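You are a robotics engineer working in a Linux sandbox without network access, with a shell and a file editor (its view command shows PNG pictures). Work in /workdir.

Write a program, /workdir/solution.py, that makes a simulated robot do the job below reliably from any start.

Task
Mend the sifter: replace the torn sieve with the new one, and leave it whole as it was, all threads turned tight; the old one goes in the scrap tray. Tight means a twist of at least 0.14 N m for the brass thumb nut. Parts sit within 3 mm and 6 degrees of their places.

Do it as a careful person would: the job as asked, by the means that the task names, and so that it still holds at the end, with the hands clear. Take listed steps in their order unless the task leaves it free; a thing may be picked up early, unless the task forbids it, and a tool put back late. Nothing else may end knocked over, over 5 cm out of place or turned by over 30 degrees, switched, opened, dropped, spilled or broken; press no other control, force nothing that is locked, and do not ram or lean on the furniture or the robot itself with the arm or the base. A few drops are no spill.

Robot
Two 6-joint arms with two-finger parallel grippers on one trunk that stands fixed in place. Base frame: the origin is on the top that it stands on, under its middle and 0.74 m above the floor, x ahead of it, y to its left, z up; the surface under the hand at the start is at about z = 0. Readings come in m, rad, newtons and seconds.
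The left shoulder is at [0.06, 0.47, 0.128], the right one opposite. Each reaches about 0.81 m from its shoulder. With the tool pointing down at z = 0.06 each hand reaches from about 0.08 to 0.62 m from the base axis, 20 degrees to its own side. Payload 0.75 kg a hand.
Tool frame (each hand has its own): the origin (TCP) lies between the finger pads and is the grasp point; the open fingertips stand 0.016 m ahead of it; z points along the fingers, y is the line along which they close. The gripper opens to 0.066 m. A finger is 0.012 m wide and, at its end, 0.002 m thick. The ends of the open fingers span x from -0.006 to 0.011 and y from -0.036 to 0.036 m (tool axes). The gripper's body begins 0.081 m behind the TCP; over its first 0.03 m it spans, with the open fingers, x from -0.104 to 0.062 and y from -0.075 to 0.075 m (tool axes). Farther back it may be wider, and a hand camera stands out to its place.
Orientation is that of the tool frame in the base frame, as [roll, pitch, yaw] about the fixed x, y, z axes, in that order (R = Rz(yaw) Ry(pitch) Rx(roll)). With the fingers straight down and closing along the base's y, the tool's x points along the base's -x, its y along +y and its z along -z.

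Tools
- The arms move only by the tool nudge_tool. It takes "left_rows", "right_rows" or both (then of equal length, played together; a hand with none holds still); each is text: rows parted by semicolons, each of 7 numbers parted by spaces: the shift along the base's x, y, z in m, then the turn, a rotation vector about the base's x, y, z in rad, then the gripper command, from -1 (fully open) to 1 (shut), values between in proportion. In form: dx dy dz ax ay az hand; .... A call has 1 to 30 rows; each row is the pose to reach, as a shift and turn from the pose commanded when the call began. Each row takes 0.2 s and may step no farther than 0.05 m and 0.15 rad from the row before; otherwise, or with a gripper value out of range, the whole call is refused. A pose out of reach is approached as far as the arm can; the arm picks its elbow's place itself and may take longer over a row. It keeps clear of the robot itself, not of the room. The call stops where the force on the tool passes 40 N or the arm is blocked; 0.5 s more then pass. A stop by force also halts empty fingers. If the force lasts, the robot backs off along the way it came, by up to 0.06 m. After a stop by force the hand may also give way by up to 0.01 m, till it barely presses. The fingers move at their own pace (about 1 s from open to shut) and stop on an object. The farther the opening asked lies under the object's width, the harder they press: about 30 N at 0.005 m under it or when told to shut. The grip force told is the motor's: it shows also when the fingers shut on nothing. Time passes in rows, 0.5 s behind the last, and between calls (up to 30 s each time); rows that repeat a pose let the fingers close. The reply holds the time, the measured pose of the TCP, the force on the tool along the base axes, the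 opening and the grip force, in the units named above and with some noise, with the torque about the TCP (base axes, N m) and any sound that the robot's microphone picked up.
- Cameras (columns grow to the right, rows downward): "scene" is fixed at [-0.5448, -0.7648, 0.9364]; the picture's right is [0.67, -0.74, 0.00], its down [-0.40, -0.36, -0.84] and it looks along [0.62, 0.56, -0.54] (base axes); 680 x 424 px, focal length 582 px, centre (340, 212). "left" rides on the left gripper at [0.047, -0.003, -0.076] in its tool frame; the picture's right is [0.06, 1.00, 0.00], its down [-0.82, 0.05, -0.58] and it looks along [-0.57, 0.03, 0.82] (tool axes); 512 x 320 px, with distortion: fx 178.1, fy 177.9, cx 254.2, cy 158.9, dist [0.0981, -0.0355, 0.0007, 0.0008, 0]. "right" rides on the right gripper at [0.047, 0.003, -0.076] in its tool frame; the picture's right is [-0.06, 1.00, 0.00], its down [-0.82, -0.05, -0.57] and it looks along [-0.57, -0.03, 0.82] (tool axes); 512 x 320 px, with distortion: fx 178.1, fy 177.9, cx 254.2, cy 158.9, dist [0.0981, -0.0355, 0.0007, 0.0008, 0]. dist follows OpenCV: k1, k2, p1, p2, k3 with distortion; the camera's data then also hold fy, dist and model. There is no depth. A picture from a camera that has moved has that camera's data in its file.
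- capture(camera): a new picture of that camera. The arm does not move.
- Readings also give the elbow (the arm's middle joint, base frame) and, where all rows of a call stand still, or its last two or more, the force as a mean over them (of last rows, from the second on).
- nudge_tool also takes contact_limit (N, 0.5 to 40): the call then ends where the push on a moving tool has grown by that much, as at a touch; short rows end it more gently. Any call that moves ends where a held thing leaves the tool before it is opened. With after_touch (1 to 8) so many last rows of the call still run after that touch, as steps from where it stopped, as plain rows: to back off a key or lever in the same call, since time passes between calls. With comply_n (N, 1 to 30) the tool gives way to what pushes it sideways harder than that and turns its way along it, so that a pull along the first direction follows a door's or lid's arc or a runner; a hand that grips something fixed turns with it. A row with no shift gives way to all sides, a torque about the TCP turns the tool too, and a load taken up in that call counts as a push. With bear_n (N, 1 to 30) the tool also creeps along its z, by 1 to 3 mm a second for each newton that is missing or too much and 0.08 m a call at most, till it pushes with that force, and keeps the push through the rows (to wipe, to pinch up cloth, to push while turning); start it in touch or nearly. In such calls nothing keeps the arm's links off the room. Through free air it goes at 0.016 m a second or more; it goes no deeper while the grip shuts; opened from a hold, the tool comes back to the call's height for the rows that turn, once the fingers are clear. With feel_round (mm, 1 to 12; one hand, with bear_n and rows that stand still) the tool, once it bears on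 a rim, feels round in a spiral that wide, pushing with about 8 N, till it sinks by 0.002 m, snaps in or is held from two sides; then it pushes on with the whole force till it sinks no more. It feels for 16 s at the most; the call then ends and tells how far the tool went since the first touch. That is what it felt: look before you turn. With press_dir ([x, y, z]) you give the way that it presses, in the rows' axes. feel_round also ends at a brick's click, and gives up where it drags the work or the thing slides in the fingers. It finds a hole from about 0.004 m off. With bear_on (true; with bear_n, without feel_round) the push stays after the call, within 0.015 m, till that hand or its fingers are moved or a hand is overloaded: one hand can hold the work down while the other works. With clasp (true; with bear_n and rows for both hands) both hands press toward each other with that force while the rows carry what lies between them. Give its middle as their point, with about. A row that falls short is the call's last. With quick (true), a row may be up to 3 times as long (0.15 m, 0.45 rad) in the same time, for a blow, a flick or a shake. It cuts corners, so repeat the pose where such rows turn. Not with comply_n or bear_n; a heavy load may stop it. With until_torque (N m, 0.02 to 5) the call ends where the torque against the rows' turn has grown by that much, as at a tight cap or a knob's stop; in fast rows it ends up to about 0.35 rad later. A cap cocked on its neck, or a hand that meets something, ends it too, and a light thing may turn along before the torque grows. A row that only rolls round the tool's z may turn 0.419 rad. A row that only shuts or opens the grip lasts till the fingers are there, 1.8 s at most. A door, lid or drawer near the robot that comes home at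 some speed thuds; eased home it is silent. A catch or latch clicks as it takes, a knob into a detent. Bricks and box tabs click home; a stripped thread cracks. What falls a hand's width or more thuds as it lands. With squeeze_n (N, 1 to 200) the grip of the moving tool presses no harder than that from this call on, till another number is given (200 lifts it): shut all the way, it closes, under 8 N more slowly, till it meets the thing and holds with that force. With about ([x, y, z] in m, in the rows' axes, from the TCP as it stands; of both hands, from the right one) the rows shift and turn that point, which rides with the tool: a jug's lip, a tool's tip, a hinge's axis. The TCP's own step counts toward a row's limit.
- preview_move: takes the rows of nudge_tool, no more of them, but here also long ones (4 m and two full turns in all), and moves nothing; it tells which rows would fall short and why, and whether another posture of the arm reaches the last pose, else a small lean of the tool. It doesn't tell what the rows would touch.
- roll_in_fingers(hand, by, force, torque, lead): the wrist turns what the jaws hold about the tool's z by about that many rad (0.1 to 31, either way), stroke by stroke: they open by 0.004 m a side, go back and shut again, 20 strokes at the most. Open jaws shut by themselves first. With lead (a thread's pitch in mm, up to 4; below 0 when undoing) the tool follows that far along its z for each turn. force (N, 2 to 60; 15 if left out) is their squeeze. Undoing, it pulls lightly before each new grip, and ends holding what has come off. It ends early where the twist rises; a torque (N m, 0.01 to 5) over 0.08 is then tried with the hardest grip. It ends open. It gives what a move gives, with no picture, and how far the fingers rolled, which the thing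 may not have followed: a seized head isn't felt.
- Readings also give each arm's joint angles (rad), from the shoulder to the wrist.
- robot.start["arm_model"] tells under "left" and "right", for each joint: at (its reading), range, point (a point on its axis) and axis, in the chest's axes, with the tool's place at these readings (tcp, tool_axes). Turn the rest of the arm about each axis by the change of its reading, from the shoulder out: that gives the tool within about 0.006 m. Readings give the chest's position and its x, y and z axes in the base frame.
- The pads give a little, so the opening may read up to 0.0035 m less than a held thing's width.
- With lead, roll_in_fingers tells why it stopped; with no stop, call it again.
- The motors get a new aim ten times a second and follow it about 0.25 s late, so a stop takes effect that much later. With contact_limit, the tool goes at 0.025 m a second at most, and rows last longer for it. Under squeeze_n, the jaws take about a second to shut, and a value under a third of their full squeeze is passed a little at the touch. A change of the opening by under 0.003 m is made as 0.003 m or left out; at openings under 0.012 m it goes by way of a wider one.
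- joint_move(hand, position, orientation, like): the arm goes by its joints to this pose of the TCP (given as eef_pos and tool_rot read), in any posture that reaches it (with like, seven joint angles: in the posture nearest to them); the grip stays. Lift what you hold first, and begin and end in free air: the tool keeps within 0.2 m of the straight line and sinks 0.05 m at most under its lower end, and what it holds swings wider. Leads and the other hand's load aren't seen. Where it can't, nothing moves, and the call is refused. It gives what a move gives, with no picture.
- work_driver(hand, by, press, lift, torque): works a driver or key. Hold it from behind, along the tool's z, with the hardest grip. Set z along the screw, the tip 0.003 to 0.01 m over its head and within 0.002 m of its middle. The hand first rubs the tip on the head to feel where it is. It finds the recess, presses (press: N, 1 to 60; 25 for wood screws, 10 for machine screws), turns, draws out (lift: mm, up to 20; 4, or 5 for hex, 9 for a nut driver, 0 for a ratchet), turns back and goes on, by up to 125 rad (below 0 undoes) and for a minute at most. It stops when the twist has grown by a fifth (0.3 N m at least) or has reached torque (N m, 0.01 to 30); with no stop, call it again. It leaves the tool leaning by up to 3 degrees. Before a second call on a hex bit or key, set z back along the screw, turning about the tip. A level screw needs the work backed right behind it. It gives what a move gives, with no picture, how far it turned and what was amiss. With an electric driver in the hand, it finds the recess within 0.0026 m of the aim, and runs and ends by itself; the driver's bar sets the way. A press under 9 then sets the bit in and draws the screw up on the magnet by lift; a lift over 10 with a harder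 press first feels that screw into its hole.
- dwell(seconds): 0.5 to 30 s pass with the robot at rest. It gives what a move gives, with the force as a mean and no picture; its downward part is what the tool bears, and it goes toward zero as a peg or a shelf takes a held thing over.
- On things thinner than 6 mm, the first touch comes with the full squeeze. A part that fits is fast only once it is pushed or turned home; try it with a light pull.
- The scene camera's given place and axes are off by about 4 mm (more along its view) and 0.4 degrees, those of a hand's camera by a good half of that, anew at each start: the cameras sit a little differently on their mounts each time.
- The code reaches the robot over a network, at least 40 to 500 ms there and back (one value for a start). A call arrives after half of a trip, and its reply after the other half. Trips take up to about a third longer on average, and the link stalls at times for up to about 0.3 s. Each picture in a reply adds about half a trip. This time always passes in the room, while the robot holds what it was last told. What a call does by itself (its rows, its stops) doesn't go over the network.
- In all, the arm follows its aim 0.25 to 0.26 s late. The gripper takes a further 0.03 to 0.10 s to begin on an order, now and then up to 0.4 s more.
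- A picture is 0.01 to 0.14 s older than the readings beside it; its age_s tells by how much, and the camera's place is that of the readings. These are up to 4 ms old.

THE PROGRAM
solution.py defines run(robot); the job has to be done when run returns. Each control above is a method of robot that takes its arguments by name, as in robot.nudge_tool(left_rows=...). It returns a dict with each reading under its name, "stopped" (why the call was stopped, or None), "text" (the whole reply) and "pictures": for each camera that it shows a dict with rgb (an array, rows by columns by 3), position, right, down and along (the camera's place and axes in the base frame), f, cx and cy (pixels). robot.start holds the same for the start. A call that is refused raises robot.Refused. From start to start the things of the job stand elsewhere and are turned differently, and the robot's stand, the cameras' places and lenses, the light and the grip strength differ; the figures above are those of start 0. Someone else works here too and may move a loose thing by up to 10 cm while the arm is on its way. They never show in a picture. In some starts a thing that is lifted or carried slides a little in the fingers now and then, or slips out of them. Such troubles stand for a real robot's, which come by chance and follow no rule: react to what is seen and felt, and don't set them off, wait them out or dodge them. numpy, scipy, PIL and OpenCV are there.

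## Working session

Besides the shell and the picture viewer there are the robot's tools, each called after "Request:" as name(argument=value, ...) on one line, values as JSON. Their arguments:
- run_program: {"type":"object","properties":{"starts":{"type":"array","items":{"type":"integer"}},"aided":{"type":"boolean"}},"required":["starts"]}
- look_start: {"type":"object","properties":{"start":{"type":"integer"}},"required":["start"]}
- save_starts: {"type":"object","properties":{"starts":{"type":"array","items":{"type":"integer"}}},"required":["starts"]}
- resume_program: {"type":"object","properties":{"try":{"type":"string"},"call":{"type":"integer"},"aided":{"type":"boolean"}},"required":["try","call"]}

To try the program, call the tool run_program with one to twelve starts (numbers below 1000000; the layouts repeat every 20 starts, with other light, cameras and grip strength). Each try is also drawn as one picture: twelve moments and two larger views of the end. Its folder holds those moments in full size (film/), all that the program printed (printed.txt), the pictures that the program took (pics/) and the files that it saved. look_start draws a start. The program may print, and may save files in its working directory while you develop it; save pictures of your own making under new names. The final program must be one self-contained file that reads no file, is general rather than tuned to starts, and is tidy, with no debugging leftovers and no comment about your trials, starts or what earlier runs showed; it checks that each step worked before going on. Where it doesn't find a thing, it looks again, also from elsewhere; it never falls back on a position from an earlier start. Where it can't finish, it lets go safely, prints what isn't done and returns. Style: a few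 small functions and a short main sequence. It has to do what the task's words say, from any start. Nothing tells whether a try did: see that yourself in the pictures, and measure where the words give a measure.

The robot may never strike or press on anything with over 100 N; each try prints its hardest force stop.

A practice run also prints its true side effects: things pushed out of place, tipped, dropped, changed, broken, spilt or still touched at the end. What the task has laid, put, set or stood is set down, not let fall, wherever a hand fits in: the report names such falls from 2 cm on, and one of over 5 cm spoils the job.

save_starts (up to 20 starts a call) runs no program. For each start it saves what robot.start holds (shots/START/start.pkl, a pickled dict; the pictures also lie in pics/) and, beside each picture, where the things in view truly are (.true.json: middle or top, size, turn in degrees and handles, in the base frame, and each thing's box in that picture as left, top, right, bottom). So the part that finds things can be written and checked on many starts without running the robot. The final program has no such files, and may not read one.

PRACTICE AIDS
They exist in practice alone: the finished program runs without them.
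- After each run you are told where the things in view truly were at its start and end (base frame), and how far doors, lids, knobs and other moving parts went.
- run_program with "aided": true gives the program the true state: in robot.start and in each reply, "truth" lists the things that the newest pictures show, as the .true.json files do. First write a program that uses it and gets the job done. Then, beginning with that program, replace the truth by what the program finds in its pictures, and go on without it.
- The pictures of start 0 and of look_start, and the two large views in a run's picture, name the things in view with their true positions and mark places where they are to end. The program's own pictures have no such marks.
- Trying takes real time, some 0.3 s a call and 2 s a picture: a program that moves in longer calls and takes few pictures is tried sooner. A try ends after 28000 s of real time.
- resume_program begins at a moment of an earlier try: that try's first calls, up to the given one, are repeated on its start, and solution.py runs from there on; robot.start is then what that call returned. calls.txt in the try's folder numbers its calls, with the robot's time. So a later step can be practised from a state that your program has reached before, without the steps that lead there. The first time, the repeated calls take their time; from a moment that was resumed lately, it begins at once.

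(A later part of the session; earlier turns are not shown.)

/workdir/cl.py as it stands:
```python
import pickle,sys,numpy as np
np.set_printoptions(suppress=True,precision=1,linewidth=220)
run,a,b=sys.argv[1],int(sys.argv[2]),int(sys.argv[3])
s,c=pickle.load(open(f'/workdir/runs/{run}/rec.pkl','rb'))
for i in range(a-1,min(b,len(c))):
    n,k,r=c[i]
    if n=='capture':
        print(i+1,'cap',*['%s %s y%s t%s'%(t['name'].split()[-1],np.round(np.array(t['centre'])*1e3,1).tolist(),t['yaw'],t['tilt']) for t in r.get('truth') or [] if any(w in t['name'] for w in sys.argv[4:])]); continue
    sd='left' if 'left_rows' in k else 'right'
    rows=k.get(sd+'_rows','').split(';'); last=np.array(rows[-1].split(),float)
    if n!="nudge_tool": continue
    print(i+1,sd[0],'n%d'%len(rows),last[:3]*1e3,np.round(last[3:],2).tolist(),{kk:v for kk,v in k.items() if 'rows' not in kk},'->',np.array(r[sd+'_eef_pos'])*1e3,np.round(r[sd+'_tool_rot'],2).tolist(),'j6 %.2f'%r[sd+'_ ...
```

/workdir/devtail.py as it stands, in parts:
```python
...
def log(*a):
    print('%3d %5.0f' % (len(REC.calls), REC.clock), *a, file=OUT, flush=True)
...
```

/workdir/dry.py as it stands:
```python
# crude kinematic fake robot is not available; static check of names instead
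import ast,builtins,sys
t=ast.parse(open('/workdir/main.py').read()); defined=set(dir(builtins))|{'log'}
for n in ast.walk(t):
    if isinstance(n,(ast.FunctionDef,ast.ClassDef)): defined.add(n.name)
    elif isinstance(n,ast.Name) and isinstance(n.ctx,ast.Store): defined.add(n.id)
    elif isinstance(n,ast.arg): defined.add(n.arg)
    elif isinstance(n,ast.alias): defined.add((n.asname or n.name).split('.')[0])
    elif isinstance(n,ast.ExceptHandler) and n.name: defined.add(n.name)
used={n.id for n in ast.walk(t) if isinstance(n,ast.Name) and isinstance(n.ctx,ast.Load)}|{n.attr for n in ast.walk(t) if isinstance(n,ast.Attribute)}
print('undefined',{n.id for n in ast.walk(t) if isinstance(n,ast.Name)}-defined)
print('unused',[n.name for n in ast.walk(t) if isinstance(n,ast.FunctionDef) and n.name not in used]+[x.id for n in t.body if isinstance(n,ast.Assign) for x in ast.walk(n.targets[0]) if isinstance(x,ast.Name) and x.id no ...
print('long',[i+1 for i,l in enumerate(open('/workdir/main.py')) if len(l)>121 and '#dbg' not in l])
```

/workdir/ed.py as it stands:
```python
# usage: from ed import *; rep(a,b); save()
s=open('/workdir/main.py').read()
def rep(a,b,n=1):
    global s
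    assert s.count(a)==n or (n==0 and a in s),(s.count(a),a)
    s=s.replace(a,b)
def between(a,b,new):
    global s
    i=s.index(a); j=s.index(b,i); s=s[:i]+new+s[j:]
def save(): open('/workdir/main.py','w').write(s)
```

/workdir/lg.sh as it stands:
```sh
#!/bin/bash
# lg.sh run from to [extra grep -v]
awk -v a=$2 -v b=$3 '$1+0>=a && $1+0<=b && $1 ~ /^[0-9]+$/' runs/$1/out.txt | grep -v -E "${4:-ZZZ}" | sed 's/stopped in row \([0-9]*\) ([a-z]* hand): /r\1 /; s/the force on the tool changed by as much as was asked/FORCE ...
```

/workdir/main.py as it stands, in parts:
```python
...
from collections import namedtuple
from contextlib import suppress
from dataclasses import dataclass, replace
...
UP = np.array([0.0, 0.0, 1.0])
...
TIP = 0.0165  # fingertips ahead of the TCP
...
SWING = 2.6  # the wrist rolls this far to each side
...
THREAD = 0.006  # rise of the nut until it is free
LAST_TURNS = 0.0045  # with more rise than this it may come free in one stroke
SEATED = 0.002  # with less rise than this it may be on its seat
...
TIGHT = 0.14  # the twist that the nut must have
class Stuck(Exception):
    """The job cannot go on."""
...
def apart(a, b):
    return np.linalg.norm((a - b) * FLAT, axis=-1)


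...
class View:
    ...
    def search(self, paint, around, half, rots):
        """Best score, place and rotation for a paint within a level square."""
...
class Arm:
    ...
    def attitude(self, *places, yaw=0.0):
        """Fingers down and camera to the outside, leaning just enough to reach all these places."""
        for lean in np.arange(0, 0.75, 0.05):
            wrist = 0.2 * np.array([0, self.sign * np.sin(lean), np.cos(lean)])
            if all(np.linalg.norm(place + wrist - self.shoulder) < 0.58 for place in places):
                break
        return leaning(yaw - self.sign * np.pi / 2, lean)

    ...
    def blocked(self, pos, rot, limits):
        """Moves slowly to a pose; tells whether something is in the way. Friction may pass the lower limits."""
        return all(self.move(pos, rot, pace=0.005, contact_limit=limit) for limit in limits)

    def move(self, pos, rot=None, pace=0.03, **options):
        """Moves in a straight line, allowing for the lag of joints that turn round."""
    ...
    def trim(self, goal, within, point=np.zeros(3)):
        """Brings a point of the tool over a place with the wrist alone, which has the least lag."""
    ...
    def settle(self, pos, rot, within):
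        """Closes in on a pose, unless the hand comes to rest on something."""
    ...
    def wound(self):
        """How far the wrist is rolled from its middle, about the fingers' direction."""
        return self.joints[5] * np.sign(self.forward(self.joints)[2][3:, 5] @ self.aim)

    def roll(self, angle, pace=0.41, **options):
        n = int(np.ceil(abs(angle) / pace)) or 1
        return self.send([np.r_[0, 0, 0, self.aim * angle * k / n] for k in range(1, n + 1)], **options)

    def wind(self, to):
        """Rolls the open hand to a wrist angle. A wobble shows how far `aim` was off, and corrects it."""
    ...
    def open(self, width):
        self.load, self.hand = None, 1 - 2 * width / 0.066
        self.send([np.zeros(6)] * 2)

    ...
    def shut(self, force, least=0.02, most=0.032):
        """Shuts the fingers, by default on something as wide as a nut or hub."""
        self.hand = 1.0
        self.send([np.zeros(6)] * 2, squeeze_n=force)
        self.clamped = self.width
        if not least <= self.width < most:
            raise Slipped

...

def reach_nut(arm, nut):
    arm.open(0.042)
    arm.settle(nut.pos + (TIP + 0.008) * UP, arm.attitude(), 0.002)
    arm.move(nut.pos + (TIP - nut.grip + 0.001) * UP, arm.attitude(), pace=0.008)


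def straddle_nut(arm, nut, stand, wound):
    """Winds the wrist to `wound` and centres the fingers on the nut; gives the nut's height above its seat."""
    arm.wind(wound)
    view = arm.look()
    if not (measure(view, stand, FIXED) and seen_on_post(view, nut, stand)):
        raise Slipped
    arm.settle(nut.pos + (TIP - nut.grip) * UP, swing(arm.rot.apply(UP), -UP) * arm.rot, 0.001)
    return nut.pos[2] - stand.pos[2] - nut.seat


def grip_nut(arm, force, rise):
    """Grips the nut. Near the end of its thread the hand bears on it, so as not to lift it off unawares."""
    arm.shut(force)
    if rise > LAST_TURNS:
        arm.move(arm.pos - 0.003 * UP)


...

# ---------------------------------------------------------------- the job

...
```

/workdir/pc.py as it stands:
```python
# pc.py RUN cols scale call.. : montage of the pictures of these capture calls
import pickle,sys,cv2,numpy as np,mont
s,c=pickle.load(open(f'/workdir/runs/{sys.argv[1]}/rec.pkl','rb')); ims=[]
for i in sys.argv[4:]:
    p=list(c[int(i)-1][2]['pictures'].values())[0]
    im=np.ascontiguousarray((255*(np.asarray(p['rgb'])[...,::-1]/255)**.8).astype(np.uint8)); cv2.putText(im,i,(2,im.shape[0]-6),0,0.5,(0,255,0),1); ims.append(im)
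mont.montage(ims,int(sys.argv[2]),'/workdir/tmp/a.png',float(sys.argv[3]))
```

```bash
cd /workdir
grep -c "PUT BACK" runs/036*/out.txt | tr '\n' ' '; echo; ./lg.sh 036_start75 0 9999 | sed -n '/STEP put_on new/,$p' | grep -v -E "glimpse" | sed -E 's/ T .*(new \[[^]]*\] [^ ]* [0-9]*).*/ T \1/; s/; the commanded.*//' | cut -c1-130 | head -75
```

```text
runs/036_start74/out.txt:0 runs/036_start75/out.txt:1 runs/036_start76/out.txt:0 runs/036_start77/out.txt:0 runs/036_start78/out.txt:0 runs/036_start79/out.txt:0 runs/036_start80/out.txt:0 runs/036_start81/out.txt:0 runs/036_start82/out.txt:0 runs/036_start83/out.txt:0 
322 582 STEP put_on new sieve
324 586 T new [213, 149, 20] -39.0 0
326 592 T new [213, 149, 20] -39.0 0
326 592 measure new sieve q 0.95 [204.77 139.07 39.94] [-0.08 0.34 -0. ]
328 595 T new [213, 149, 20] -39.0 0
328 595 measure new sieve q 0.94 [205.78 139.55 39.44] [-0.07 0.43 0. ]
328 595 pick new sieve left [205.76 140.39 36.54]
332 602 trimmed [-0.44 0.49 -0.06]
334 605 T new [204, 150, 20] -38.0 0
334 605 held new sieve q 0.60 [-2.54 -0.68 0.75] [-2.97 -0.65 0.21] w 0.0248
336 609 T new [209, 157, 197] -37.0 3
336 609 held new sieve q 0.58 [-1.97 -0.56 -0.08] [-2.05 -1.29 -1. ] w 0.0246
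338 612 T new [221, -80, 190] -36.0 6
338 612 held new sieve q 0.57 [-1.81 -0.36 0.11] [1.13 -0.41 -0.42] w 0.0246
338 612 measure sifter q 0.40 [233.11 -69.77 164.25] [-0. 0. -0.]
341 618 T new [205, 158, 69] -37.0 3
341 618 held new sieve q 0.52 [-1.69 -0.48 -0.03] [-0.09 -0.27 0.25] w 0.0246
342 620 trimmed [0.13 0.32 23.56]
344 622 T new [205, 152, 21] -36.0 1
344 622 held new sieve q 0.53 [-0.56 -0.64 -1.04] [-1.75 -0.78 -0.03] w 0.0246
344 622 lowered 8 [0.43 0.27 -0.53] [-1.1, -0.5, 2.8]
349 631 T new [205, 153, 20] -36.0 0
351 634 T new [205, 153, 20] -36.0 0
351 634 measure sifter q 1.00 [292.68 -94.46 111.29] [-0.1 -0.14 -0. ]
351 634 level left [292.41 -94.25 111.29] [2.94 0.55 -0.02]
353 637 T new [205, 153, 20] -36.0 0
353 637 measure sifter q 1.00 [291.58 -94.92 110.44] [0.12 0.05 0. ]
353 637 level left [291.66 -95.09 110.44] [2.82 0.5 -0.02]
355 641 T new [205, 153, 20] -36.0 0
357 647 T new [205, 153, 20] -36.0 0
357 647 measure new sieve q 0.98 [196.13 142.9 40.17] [-0.08 0.43 -0. ]
359 650 T new [205, 153, 20] -36.0 0
359 650 measure new sieve q 0.97 [197.04 142.7 39.61] [-0.05 0.53 -0. ]
359 650 pick new sieve left [197.01 143.54 36.72]
362 656 trimmed [0.41 -0.56 0.52]
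364 658 T new [196, 154, 20] -36.0 0
364 658 held new sieve q 0.57 [-2.18 -0.32 -2.44] [-0.15 0.34 0. ] w 0.0254
366 663 T new [202, 158, 197] -36.0 3
366 663 held new sieve q 0.59 [-1.87 -0.49 -3. ] [-0.73 -0.87 -0.72] w 0.0254
368 666 T new [221, -82, 186] -34.0 4
368 666 held new sieve q 0.57 [-4.9 -0.79 -1.8 ] [10.34 -2.14 -0.39] w 0.0254
368 666 measure sifter q 0.65 [290.9 -96.39 109.36] [0. 0. 0.]
373 674 trimmed [-0.03 -0.29 3.18]
374 675 trimmed [0.57 -0.29 1.18]
375 675 T new [294, -83, 177] -35.0 7
375 675 held new sieve q 0.47 [-2.01 -0.24 -2.54] [-9.86 -0.15 0.5 ] w 0.0254
380 682 trimmed [-0.45 -0.09 28.04]
382 684 T new [294, -77, 161] -35.0 5
382 684 held new sieve q 0.53 [-2.31 -0.06 -2.22] [-8.42 -0.06 0.07] w 0.0254
382 684 lowered 8 [-0.43 7.35 -3.57] [1.1, -2.2, 0.3]
383 684 T new [294, -77, 161] -35.0 5
383 684 held new sieve q 0.54 [-2.29 -0.08 -2.23] [-8.44 -0.06 0.07] w 0.0254
387 690 trimmed [0.08 -0.38 30.39]
389 692 T new [294, -79, 156] -35.0 6
389 692 held new sieve q 0.50 [-2.14 -0.04 -2.36] [-9.49 -0.29 0.17] w 0.0254
389 692 lowered 8 [0.57 6.02 3.54] [-0.5, -1.0, 1.6]
393 698 trimmed [0.06 -0.31 36.51]
395 699 T new [294, -78, 155] -34.0 16
395 699 held new sieve q 0.55 [-3.5 0.39 -5.65] [-9.74 1.52 0.26] w 0.0243
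395 699 lowered 13 [1.35 6.55 6.3 ] [0.9, -0.7, 2.5]
396 704 stopped: r2 it sank and bears again, or is held from two sides (meas) [295.8 -89.4 167.6] [-1.5, 0.8, -1.8]
396 704 felt and): it sank and bears again, or is held from two sides (meas)
397 704 T new [297, -78, 145] -33.0 32
397 704 held new sieve q 0.60 [7.48 0.16 -6.34] [-31.89 0.84 1.58] w 0.0232
398 704 T new [297, -78, 145] -33.0 32
398 704 held new sieve q 0.50 [4.1 -0.88 -13.05] [-26.31 0.55 1.34] w 0.0232
403 712 trimmed [-2.27 -0.24 -31.87]
404 714 stopped: r3 FORCE (line) [296.2 -87.6 171.2] [-1.5, 2.8, 0.1]
405 714 T new [296, -74, 145] -32.0 47
405 714 held new sieve q 0.69 [9.69 2.23 -6.06] [-38.93 3.51 2.27] w 0.0194
405 714 lowered 8 [6.3 18.79 59.15] [-1.5, 2.8, 0.1]
407 717 SLIPPED new sieve [296.7 -78.3 169.6]
411 723 T new [295, -56, 127] -23.0 57
413 725 T new [295, -56, 127] -23.0 57
415 727 T new [295, -56, 127] -23.0 57
```

```bash
cd /workdir && for r in 75 81; do echo == $r; python3 - $r <<'E'
import pickle,sys,numpy as np
s,c=pickle.load(open(f'/workdir/runs/036_start{sys.argv[1]}/rec.pkl','rb')); last=None
for i,(n,k,r) in enumerate(c,1):
    for t in r.get('truth',[]) or []:
        if t['name']=='sifter stand':
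            p=(tuple(np.round(np.array(t['centre'])*1e3)),t['yaw'])
            if last is None or np.linalg.norm(np.subtract(p[0],last[0]))>1.5: print(i,[int(x) for x in p[0]],p[1],'(previous seen at',seen if last else 0,')'); last=p
            seen=i
E
grep -E "STEP|level|DROP|SLIPPED|PUT" runs/036_start$r/out.txt | cut -c1-90 | awk '{k=$3$4; if(k!=p)print; p=k}'; done
```

```text
== 75
1 [265, -60, 68] -90.0 (previous seen at 0 )
161 [266, -62, 70] -90.0 (previous seen at 160 )
162 [268, -64, 71] -90.0 (previous seen at 161 )
164 [281, -78, 71] -95.0 (previous seen at 163 )
165 [296, -88, 68] -111.0 (previous seen at 164 )
 20    55   level left [259.32 -68.61 108.65] [ 2.55 -0.26  0.  ]
 36    91   level right [269.95 -65.71 100.89] [ 3.41  0.49  0.  ]
 43   110 STEP take_off thumb nut
 47   116   level right [269.28 -65.44 101.46] [ 3.55  0.87 -0.01]
138   275 SLIPPED thumb nut [269.  -63.1 182.6]
142   281   level right [269.04 -66.56 101.34] [ 3.36  0.94 -0.01]
163   312   PUT BACK [-5.   4.3  5.9]
166   315 SLIPPED thumb nut [309.9 -96.6 127.9]
173   330   level right [300.38 -94.24 101.65] [ 3.34  0.63 -0.  ]
232   423 STEP take_off sweeper
237   432   level right [300.3  -94.06 101.78] [ 3.43  0.57 -0.  ]
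249   451 DROP sweeper 0.049
250   452 SLIPPED sweeper [304.7 -93.2 159.1]
256   462   level right [300.49 -95.23 101.14] [ 3.17  0.4   0.  ]
277   496 STEP scrap torn sieve
286   513   level right [299.99 -93.95 101.67] [ 3.37  0.67 -0.01]
320   579   level left [292.28 -95.37 111.13] [ 2.68  0.52 -0.02]
322   582 STEP put_on new sieve
351   634   level left [292.41 -94.25 111.29] [ 2.94  0.55 -0.02]
407   717 SLIPPED new sieve [296.7 -78.3 169.6]
417   734   level left [ 297.26 -107.34  128.35] [ 0.54 -0.74  0.  ]
== 81
1 [265, -60, 68] -90.0 (previous seen at 0 )
420 [270, -65, 68] -96.0 (previous seen at 419 )
438 [273, -67, 68] -98.0 (previous seen at 437 )
 10    22   level left [267.08 -59.86 105.29] [-0.23 -1.53  0.  ]
 26    59   level right [261.27 -55.78 102.79] [-0.18 -0.5   0.  ]
 33    78 STEP take_off thumb nut
 37    84   level right [261.33 -56.34 103.01] [-0.43 -0.42  0.  ]
140   262 STEP take_off sweeper
145   270   level right [261.15 -55.9  102.87] [-0.25 -0.42  0.  ]
154   288 DROP sweeper 0.101
155   290 SLIPPED sweeper [261.2 -52.4 234. ]
161   299   level right [261.46 -56.51 102.65] [-0.5  -0.49  0.  ]
185   335 STEP scrap torn sieve
194   352   level right [261.05 -56.62 102.74] [-0.52 -0.3   0.  ]
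228   420   level left [267.3  -59.61 105.78] [-0.41 -1.49  0.  ]
230   423 STEP put_on new sieve
277   493   level left [267.12 -59.07 105.78] [-0.14 -1.07 -0.  ]
284   508   level right [261.3  -56.64 102.82] [-0.6  -0.51  0.  ]
286   511 STEP put_on sweeper
337   601   level right [261.38 -57.46 102.5 ] [-0.78 -0.42  0.  ]
338   601 STEP put_on thumb nut
377   659   level right [261.51 -57.56 102.59] [-0.91 -0.45  0.  ]
```

```bash
cd /workdir && grep -E "undo|on post\? thumb|held|SLIPP|stopped|wobble" runs/036_start75/out.txt | awk '$1>100 && $1<168' | sed 's/; the commanded.*//' | cut -c1-125; python3 cl.py 036_start75 133 167 nut | sed 's/; the commanded.*//' | cut -c1-190
```

```text
103   218   undo 0 rise 5.8 w 0.0254 moved [ 2.3 -1.2 -1. ] [-0.5, -0.5, 2.6]
105   223   wobble [-2.64 -7.73  0.38] 5.2
106   223   on post? thumb nut q 0.93 s 0.50 [ 0.09 -0.82  6.6 ] -0.0
115   238   undo 0 rise 6.6 w 0.0273 moved [ 0.7 -0.3  0. ] [0.2, -0.1, 3.4]
117   242   wobble [-2.58 -6.11  0.3 ] 5.2
118   242   on post? thumb nut q 0.88 s 0.49 [-0.05 -0.56  6.93] -0.0
125   255   undo 0 rise 6.9 w 0.0254 moved [ 1.5 -0.5 -0.3] [-0.5, -1.2, 2.2]
127   259   wobble [ 5.44  0.59  0.06] 2.6
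132   264   on post? thumb nut q 0.90 s 0.48 [ 0.12 -0.54  6.08] -0.0
137   271   held thumb nut q 0.87 [ 3.74  0.06  5.59] [ 0.35 -0.1  -0.  ] w 0.0265
138   275     stopped: stopped in row 9 (right hand): the held thing left the tool
138   275 SLIPPED thumb nut [269.  -63.1 182.6]
143   281   on post? thumb nut q 0.97 s 0.48 [ 0.22 -0.34  6.48] 0.0
148   290   wobble [-12.12 -36.35   2.69] 3.1
149   290   on post? thumb nut q 0.92 s 0.49 [-0.03 -0.78  6.87] -0.0
155   302     stopped: stopped in row 5 (right hand): the held thing left the tool
155   302   undo 0 rise 6.9 w 0.0000 moved [-17.7  -0.7   2.1] [-0.8, -0.7, 1.3]
165   315   wobble [-75.97 -18.41  -4.36] 2.0
166   315 SLIPPED thumb nut [309.9 -96.6 127.9]
133 r n2 [  2.6  -0.2 -27.1] [-0.04, -0.01, 0.0, -0.52] {} -> [271.4 -64.2 167.2] [-3.13, -0.06, -1.57] j6 -0.46 w50.5 [0.2, 0.7, 1.5] 
134 r n4 [ -2.2   0.6 -17.8] [-0.0, 0.0, -0.01, -0.52] {} -> [271.3 -64.1 148.7] [-3.13, -0.06, -1.57] j6 -0.46 w50.5 [-0.4, 0.4, 2.2] 
135 r n2 [-2.1  0.5 -0.3] [-0.0, -0.0, 0.0, -0.52] {} -> [269.1 -63.8 148.1] [-3.13, -0.06, -1.57] j6 -0.46 w50.5 [1.5, -0.2, 1.2] 
136 r n2 [0. 0. 0.] [0.0, 0.0, 0.0, 1.0] {'squeeze_n': 20} -> [269.5 -63.7 147.1] [-3.13, -0.06, -1.57] j6 -0.46 w26.5 [1.3, 1.9, 4.5] 
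137 cap nut [265.0, -60.0, 138.0] y16.0 t0
138 r n11 [ 0.2  1.2 48.6] [0.01, -0.0, -0.0, 1.0] {'contact_limit': 14} -> [269.  -63.1 182.6] [-3.13, -0.07, -1.57] j6 -0.46 w0.0 [0.6, 1.7, 0.8] stopped in row 9 (right hand): the held th
139 r n2 [0. 0. 0.] [0.0, 0.0, 0.0, -0.52] {} -> [267.9 -64.6 182.7] [-3.13, -0.08, -1.57] j6 -0.46 w50.2 [-0.2, -2.7, -0.9] 
140 r n4 [ 0.6  1.1 27.2] [-0.01, 0.0, -0.0, -0.52] {} -> [267.7 -64.3 210.7] [-3.13, -0.08, -1.58] j6 -0.46 w50.2 [-2.3, -4.5, -1.8] 
141 r n3 [  1.6  -5.  -27.8] [0.03, -0.01, 0.01, -0.52] {'contact_limit': 20} -> [269.9 -65.8 177.6] [-3.13, -0.07, -1.57] j6 -0.46 w50.2 [2.9, 4.9, 2.1] 
142 cap nut [265.0, -60.0, 138.0] y26.0 t0
143 cap nut [265.0, -60.0, 138.0] y26.0 t0
144 r n2 [0. 0. 0.] [0.0, 0.0, 0.0, -0.27] {} -> [269.6 -67.3 177. ] [-3.13, -0.06, -1.57] j6 -0.46 w41.3 [0.5, 2.3, -0.5] 
145 r n2 [ -0.6   0.7 -10.3] [0.0, -0.0, 0.0, -0.27] {} -> [270.  -66.8 169.3] [-3.12, -0.06, -1.57] j6 -0.46 w41.3 [2.3, 3.8, 0.7] 
146 r n2 [-1.   0.2 -2.6] [-0.0, 0.0, 0.0, -0.27] {} -> [270.1 -66.8 167.6] [-3.12, -0.06, -1.57] j6 -0.46 w41.3 [1.9, 4.1, 0.5] 
147 r n4 [ -0.9   0.6 -26.1] [-0.02, 0.01, -0.0, -0.27] {} -> [268.9 -67.2 148.8] [-3.13, -0.06, -1.57] j6 -0.46 w41.3 [0.3, 0.9, 1.7] 
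148 r n8 [0. 0. 0.] [0.04, -0.18, -3.06, -0.27] {} -> [267.7 -68.7 143.8] [-3.13, 0.09, 1.67] j6 2.59 w41.3 [-1.6, -3.2, -0.9] 
149 cap nut [265.0, -60.0, 138.0] y26.0 t0
150 r n2 [ 1.9  2.1 14.5] [0.05, -0.02, 0.0, -0.27] {} -> [269.5 -64.2 150. ] [3.13, 0.06, 1.66] j6 2.59 w41.3 [0.6, 2.4, -0.9] 
151 r n2 [ 0.3 -2.  -0.4] [-0.0, 0.0, 0.01, -0.27] {} -> [269.6 -64.6 152.7] [3.13, 0.05, 1.66] j6 2.59 w41.3 [0.7, 4.0, 0.5] 
152 r n2 [ 0.2 -1.6 -3.1] [-0.01, 0.0, 0.01, -0.27] {} -> [270.  -66.6 149.5] [3.13, 0.06, 1.67] j6 2.59 w41.3 [1.8, 4.0, 0.3] 
153 r n2 [0. 0. 0.] [0.0, 0.0, 0.0, 1.0] {'squeeze_n': 18} -> [269.9 -66.7 149.6] [3.13, 0.06, 1.66] j6 2.59 w25.7 [2.0, 4.3, 0.0] 
154 r n2 [ 0.  0. -3.] [0.0, 0.0, 0.0, 1.0] {} -> [269.9 -66.7 149.5] [3.13, 0.05, 1.66] j6 2.59 w25.7 [1.2, 3.3, 0.2] 
155 r n13 [0. 0. 0.] [-0.15, 0.19, 5.19, 1.0] {'until_torque': 0.2} -> [252.2 -67.4 151.6] [-3.08, -0.05, -2.7] j6 0.69 w0.0 [-0.8, -0.7, 1.3] stopped in row 5 (right hand): the held thing l
156 r n2 [ 8.   2.9 -0.4] [0.01, -0.04, 0.0, 1.0] {} -> [252.8 -62.  151.3] [-3.08, -0.02, -2.69] j6 0.69 w0.0 [-4.0, -0.1, 3.0] 
157 r n2 [ 6.3 -0.5  0.1] [-0.0, -0.03, 0.0, 1.0] {} -> [254.2 -59.1 151.4] [-3.08, 0.01, -2.67] j6 0.69 w0.0 [-6.0, 1.5, 1.5] 
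158 r n2 [ 4.9 -3.6  0.4] [-0.02, -0.02, 0.0, 1.0] {} -> [254.3 -58.8 151.7] [-3.06, 0.03, -2.66] j6 0.69 w0.0 [-7.1, 3.5, -0.3] 
159 r n2 [ 5.1 -3.2  0.5] [-0.02, -0.03, 0.0, 1.0] {} -> [254.6 -59.2 152.2] [-3.04, 0.04, -2.64] j6 0.69 w0.0 [-8.4, 3.7, -1.9] 
160 r n2 [ 5.1 -3.1  0.7] [-0.02, -0.03, 0.0, 1.0] {} -> [254.9 -59.7 152.5] [-3.02, 0.05, -2.63] j6 0.69 w0.0 [-9.0, 5.6, 2.0] 
161 r n2 [15.9 -8.  -4.7] [-0.0, 0.0, 0.0, 1.0] {} -> [262.2 -58.2 153.5] [-3.03, 0.07, -2.62] j6 0.66 w0.0 [-10.3, 7.6, 8.0] 
162 r n2 [ 7.4 -9.2 -8.3] [-0.03, 0.02, -0.02, 1.0] {} -> [265.1 -62.9 155.6] [-3.02, 0.06, -2.62] j6 0.66 w0.0 [-12.7, 8.2, 14.6] 
163 r n2 [  5.7  -5.  -12.1] [-0.02, 0.01, -0.01, 1.0] {} -> [264.9 -62.4 155.4] [-3.03, 0.06, -2.62] j6 0.65 w0.0 [-16.1, 8.5, 21.5] 
164 r n2 [0. 0. 0.] [0.0, 0.0, 0.0, -0.27] {} -> [266.6 -59.  154.1] [-3.04, 0.07, -2.61] j6 0.65 w39.7 [-14.1, 14.7, 21.6] 
165 r n5 [0. 0. 0.] [0.24, -0.15, -1.93, -0.27] {} -> [309.9 -96.6 127.9] [3.11, 0.08, 1.64] j6 2.52 w42.9 [-1.2, -0.4, 4.9] 
166 cap nut [296.0, -89.0, 138.0] y27.0 t0
167 r n2 [0. 0. 0.] [0.0, 0.0, 0.0, -0.52] {} -> [312.5 -96.1 128.3] [3.1, 0.07, 1.63] j6 2.53 w50.0 [0.9, 2.0, 3.4] 
```

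```bash
cd /workdir
python3 - <<'E'
import glob,re,numpy as np
rows=[]
for f in sorted(glob.glob('runs/02[5-9]*/out.txt')+glob.glob('runs/03*/out.txt')):
    q=[float(re.search(r'q (\S+)',l).group(1)) for l in open(f) if 'held new' in l]
    if q: rows.append((np.median(q),min(q),f.split('/')[1]))
rows.sort(); print(len(rows),[(f'{a:.2f}',b,c) for a,b,c in rows[:10]], np.median([r[0] for r in rows]))
E
python3 pc.py 036_start75 2 1.2 328 334 375 382
```

```text
68 [('0.56', 0.47, '036_start75'), ('0.74', 0.69, '030_start67'), ('0.76', 0.71, '029_start63'), ('0.76', 0.73, '025_start11'), ('0.77', 0.65, '036_start81'), ('0.78', 0.73, '027_start41'), ('0.80', 0.75, '030_start71'), ('0.80', 0.69, '026_start36'), ('0.80', 0.72, '026_start30'), ('0.80', 0.73, '029_start51')] 0.89
```

View /workdir/tmp/a.png

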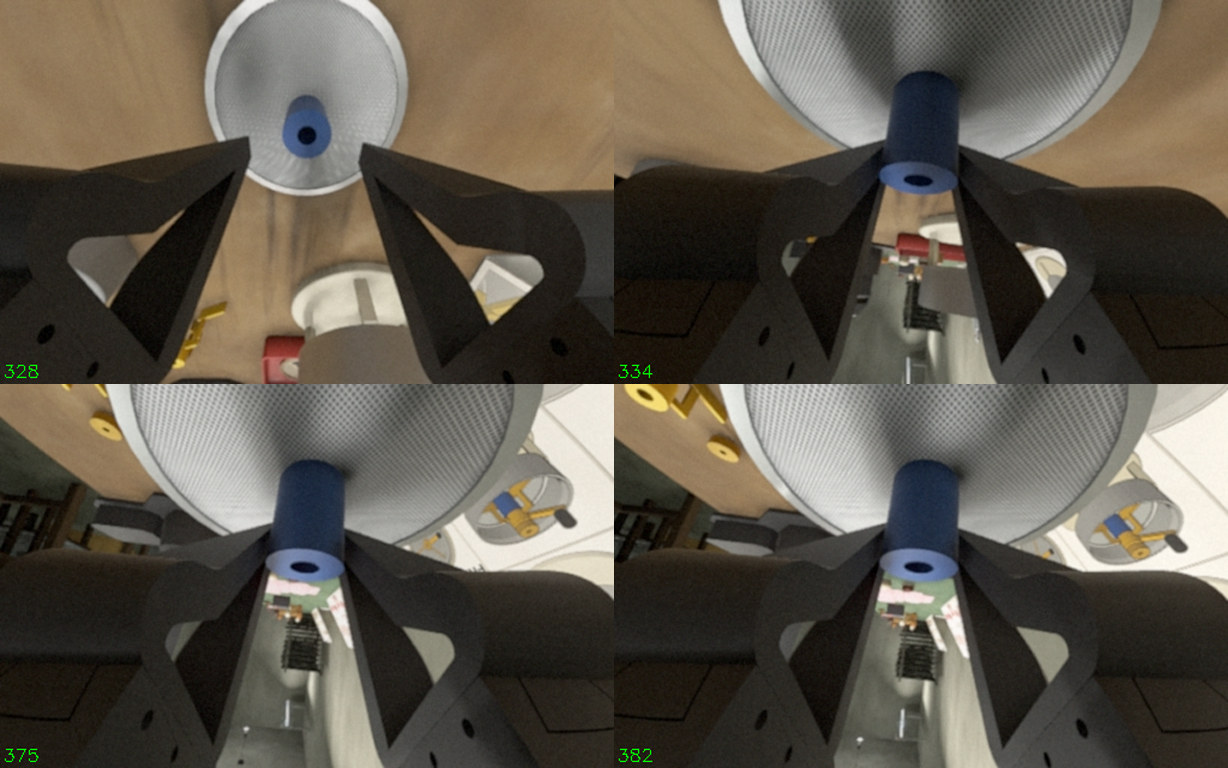

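```bash
cd /workdir && grep -E " screw |wobble" runs/036_start81/out.txt | awk '$1>380' | cut -c1-110; python3 cl.py 036_start81 413 421 nut | sed 's/; the commanded.*//' | cut -c1-150;  python3 cl.py 036_start81 433 439 nut | sed 's/; the commanded.*//' | cut -c1-150
```

```text
383   668   wobble [-33.58 -43.63   1.08] -2.1
389   678   screw 0 False False wound 2.59 w 0.0254 [-0.03, 0.16, 0.03] [2.6, 1.7, 2.1]
391   683   wobble [10.3  -7.49 -0.18] -5.2
397   693   screw 1 False False wound 2.59 w 0.0273 [-0.1, 0.12, 0.04] [0.9, 2.5, 4.4]
399   698   wobble [12.46 -1.95  0.01] -5.2
405   708   screw 2 False False wound 2.60 w 0.0254 [0.0, 0.07, 0.09] [0.5, 1.0, 3.4]
407   713   wobble [11.75 -6.71 -0.29] -5.2
412   723   screw 3 False False wound 2.60 w 0.0263 [0.01, 0.1, 0.05] [1.9, 4.5, 0.0]
414   728   wobble [14.71 -2.39 -0.2 ] -5.2
420   739   screw 4 False False wound 2.60 w 0.0254 [0.0, 0.18, 0.04] [1.9, 1.2, 2.4]
422   744   wobble [ 9.51 -0.42 -0.06] -5.2
427   755   screw 5 False False wound 2.60 w 0.0273 [-0.01, 0.02, 0.03] [1.2, 2.7, 1.6]
429   760   wobble [11.54 -2.96 -0.22] -5.2
438   777   screw 6 False False wound 2.62 w 0.0254 [-0.01, 0.07, 0.06] [1.9, 3.5, -0.9]
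440   782   wobble [12.86  3.76 -0.12] -5.2
447   793   screw 7 True False wound -0.78 w 0.0273 [-0.07, 0.01, -0.11] [-1.8, 0.3, -0.4]
449   796   wobble [-4.23 -2.54  0.04] -1.8
460   812   screw 8 False True wound -2.31 w 0.0252 [0.01, 0.05, -0.09] [0.6, 1.3, 0.2]
462   816   wobble [-1.25 -6.85 -0.07] 2.3
413 r n2 [0. 0. 0.] [0.0, 0.0, 0.0, -0.27] {} -> [261.7 -56.4 145.3] [-3.12, -0.02, 1.64] j6 2.60 w42.3 [0.2, 1.0, 0.1] 
414 r n13 [0. 0. 0.] [0.0, -0.16, 5.2, -0.27] {} -> [263.9 -56.3 144.2] [-3.13, -0.0, 0.55] j6 -2.58 w42.3 [2.4, 3.3, 1.1] 
415 cap nut [265.0, -60.0, 134.0] y-99.0 t0
416 r n2 [-2.1 -0.9  2.3] [0.01, 0.01, -0.0, -0.27] {} -> [261.8 -57.8 144.4] [-3.13, 0.01, 0.55] j6 -2.59 w42.3 [2.2, 4.3, -0.1] 
417 r n2 [0.8 0.3 2.1] [0.01, -0.0, -0.01, -0.27] {} -> [261.9 -56.6 147.6] [-3.12, -0.0, 0.55] j6 -2.58 w42.3 [1.5, 4.2, 0.7] 
418 r n2 [ 0.9 -1.9 -0.1] [-0.01, -0.0, 0.0, -0.27] {} -> [262.6 -58.5 146.9] [-3.13, -0.0, 0.55] j6 -2.58 w42.3 [2.3, 3.0, -0.4] 
419 r n2 [0. 0. 0.] [0.0, 0.0, 0.0, 1.0] {'squeeze_n': 16} -> [261.8 -58.  146.9] [-3.13, -0.0, 0.55] j6 -2.58 w27.0 [1.0, 5.1, -0.3] 
420 r n13 [0. 0. 0.] [0.01, 0.19, -5.2, 1.0] {'until_torque': 0.1} -> [268.  -64.3 147.3] [-3.13, -0.01, 1.63] j6 2.60 w25.4 [1.9, 1.2, 2.4] 
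421 r n2 [0. 0. 0.] [0.0, 0.0, 0.0, -0.27] {} -> [264.7 -60.4 147.3] [-3.13, -0.02, 1.63] j6 2.60 w42.3 [3.4, 4.5, 0.8] 
433 r n2 [2.3 1.1 0.2] [0.01, -0.01, -0.0, -0.27] {} -> [268.6 -61.4 145.5] [-3.12, -0.0, 0.52] j6 -2.58 w42.3 [0.5, 2.5, -1.5] 
434 r n2 [-0.4 -1.5  0. ] [-0.0, 0.0, -0.0, -0.27] {} -> [268.7 -61.3 147.8] [-3.12, -0.01, 0.52] j6 -2.58 w42.3 [1.1, 2.8, -0.9] 
435 r n2 [-0.1 -2.4 -0.1] [-0.01, 0.0, 0.0, -0.27] {} -> [269.3 -63.6 147.8] [-3.13, -0.0, 0.52] j6 -2.57 w42.3 [1.3, 1.7, -0.8] 
436 r n2 [-1.6  0.9  0. ] [0.0, 0.01, -0.0, -0.27] {} -> [268.2 -63.3 148.1] [-3.12, -0.0, 0.52] j6 -2.57 w42.3 [1.3, 2.4, -0.3] 
437 r n2 [0. 0. 0.] [0.0, 0.0, 0.0, 1.0] {'squeeze_n': 16} -> [267.  -62.6 148.2] [-3.12, -0.0, 0.52] j6 -2.57 w26.4 [2.0, 3.9, 0.6] 
438 r n26 [0. 0. 0.] [-0.02, 0.22, -5.2, 1.0] {'until_torque': 0.1} -> [270.8 -65.4 148.3] [-3.12, -0.02, 1.6] j6 2.62 w25.4 [1.9, 3.5, -0.9] 
439 r n2 [0. 0. 0.] [0.0, 0.0, 0.0, -0.27] {} -> [270.6 -65.5 148.5] [-3.12, -0.02, 1.6] j6 2.62 w42.3 [1.1, 2.7, -0.7] 
```

```bash
cd /workdir && python3 - <<'E'
from ed import *
rep("from contextlib import suppress","from contextlib import contextmanager, suppress")
between('def reach_nut(','def straddle_nut(','''@contextmanager
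def at_nut(arm, nut):
    """Brings the open fingers beside the nut, and takes them off it straight upward, however the work ends."""
    arm.open(0.042)
    arm.settle(nut.pos + (TIP + 0.008) * UP, arm.attitude(), 0.002)
    arm.move(nut.pos + (TIP - nut.grip + 0.001) * UP, arm.attitude(), pace=0.008)
    try:
        yield
    finally:
        arm.move(arm.pos + 0.025 * UP, pace=0.012)
        arm.open(0.05)
        arm.wind(0)


''')
between('def grip_nut(','# ---------------------------------------------------------------- the job','''def stroke(arm, rise, force, angle, torque, pace=0.41):
    """Grips the nut, turns it and lets go; tells whether the turn ended at that torque.

    Near the end of the thread the hand bears on the nut, and puts it down again if it has still ridden up.
    """
    arm.shut(force)
    if rise > LAST_TURNS:
        arm.move(arm.pos - 0.003 * UP)
    start = arm.pos
    stopped = arm.roll(angle, pace, until_torque=torque)
    log("  undo" if angle < 0 else "  screw", 0, "rise %.1f" % (rise * 1e3), force, "torque" in stopped, "wound %.2f" % arm.wound(), "w %.4f" % arm.width, "moved", (arm.pos - start) * 1e3, arm.reply[arm.side + "_wrist_torque"])  #dbg
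    if arm.width < 0.02:
        raise Slipped
    if rise > LAST_TURNS and arm.pos[2] > start[2] + 0.002 and apart(arm.pos, start) < 0.008:
        arm.trim(start, 0.0007)
        arm.blocked(start, arm.rot, (8,))
        log("  PUT BACK", (arm.pos - start) * 1e3)  #dbg
    arm.open(0.042)
    return "torque" in stopped


def unscrew(arm, nut, stand):
    """Turns the nut back until it has risen to the end of its thread, and two strokes more."""
    near_end = 0
    with at_nut(arm, nut):
        for _ in range(18):
            rise = straddle_nut(arm, nut, stand, SWING)
            force, torque = (30, 1) if rise < SEATED else (18, 0.2)
            stroke(arm, rise, force, -2 * SWING, torque)
            near_end += rise > THREAD - 0.001
            if near_end == 3:
                return
    raise Stuck("the thumb nut does not come loose")


def screw_on(arm, nut, stand):
    """Runs the nut down until it meets its seat, then turns it slowly with a hard grip until it is tight."""
    met = False
    with at_nut(arm, nut):
        for _ in range(20):
            rise = straddle_nut(arm, nut, stand, -SWING)
            if met and rise < SEATED:
                if stroke(arm, rise, 30, 0.7, 1.5 * TIGHT, pace=0.06):
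                    return
                met = False
            else:
                met = stroke(arm, rise, 16, 2 * SWING, 0.1, pace=0.2 if rise < SEATED else 0.41)
    raise Stuck("the thumb nut does not run down")


''')
save()
E
python3 dry.py; python3 - <<'E'
import glob,re,numpy as np
w=[(float(re.search(r' w (\S+)',l).group(1)),f.split('/')[1],l.split()[0],l.split()[2]) for f in glob.glob('/workdir/runs/02[3-9]*/out.txt')+glob.glob('/workdir/runs/03*/out.txt') for l in open(f) if re.search(r'  (undo|screw) ',l)]
print(len(w),sorted(w)[:12])
E
```

```text
undefined set()
unused ['run', '__init__', '__init__']
long []
1572 [(0.0, 'workdir', '155', 'undo'), (0.0, 'workdir', '158', 'undo'), (0.0, 'workdir', '460', 'screw'), (0.0, 'workdir', '578', 'screw'), (0.0, 'workdir', '597', 'screw'), (0.0, 'workdir', '607', 'screw'), (0.0, 'workdir', '883', 'screw'), (0.0073, 'workdir', '106', 'undo'), (0.016, 'workdir', '158', 'undo'), (0.0209, 'workdir', '133', 'undo'), (0.0218, 'workdir', '563', 'screw'), (0.0243, 'workdir', '53', 'undo')]
```

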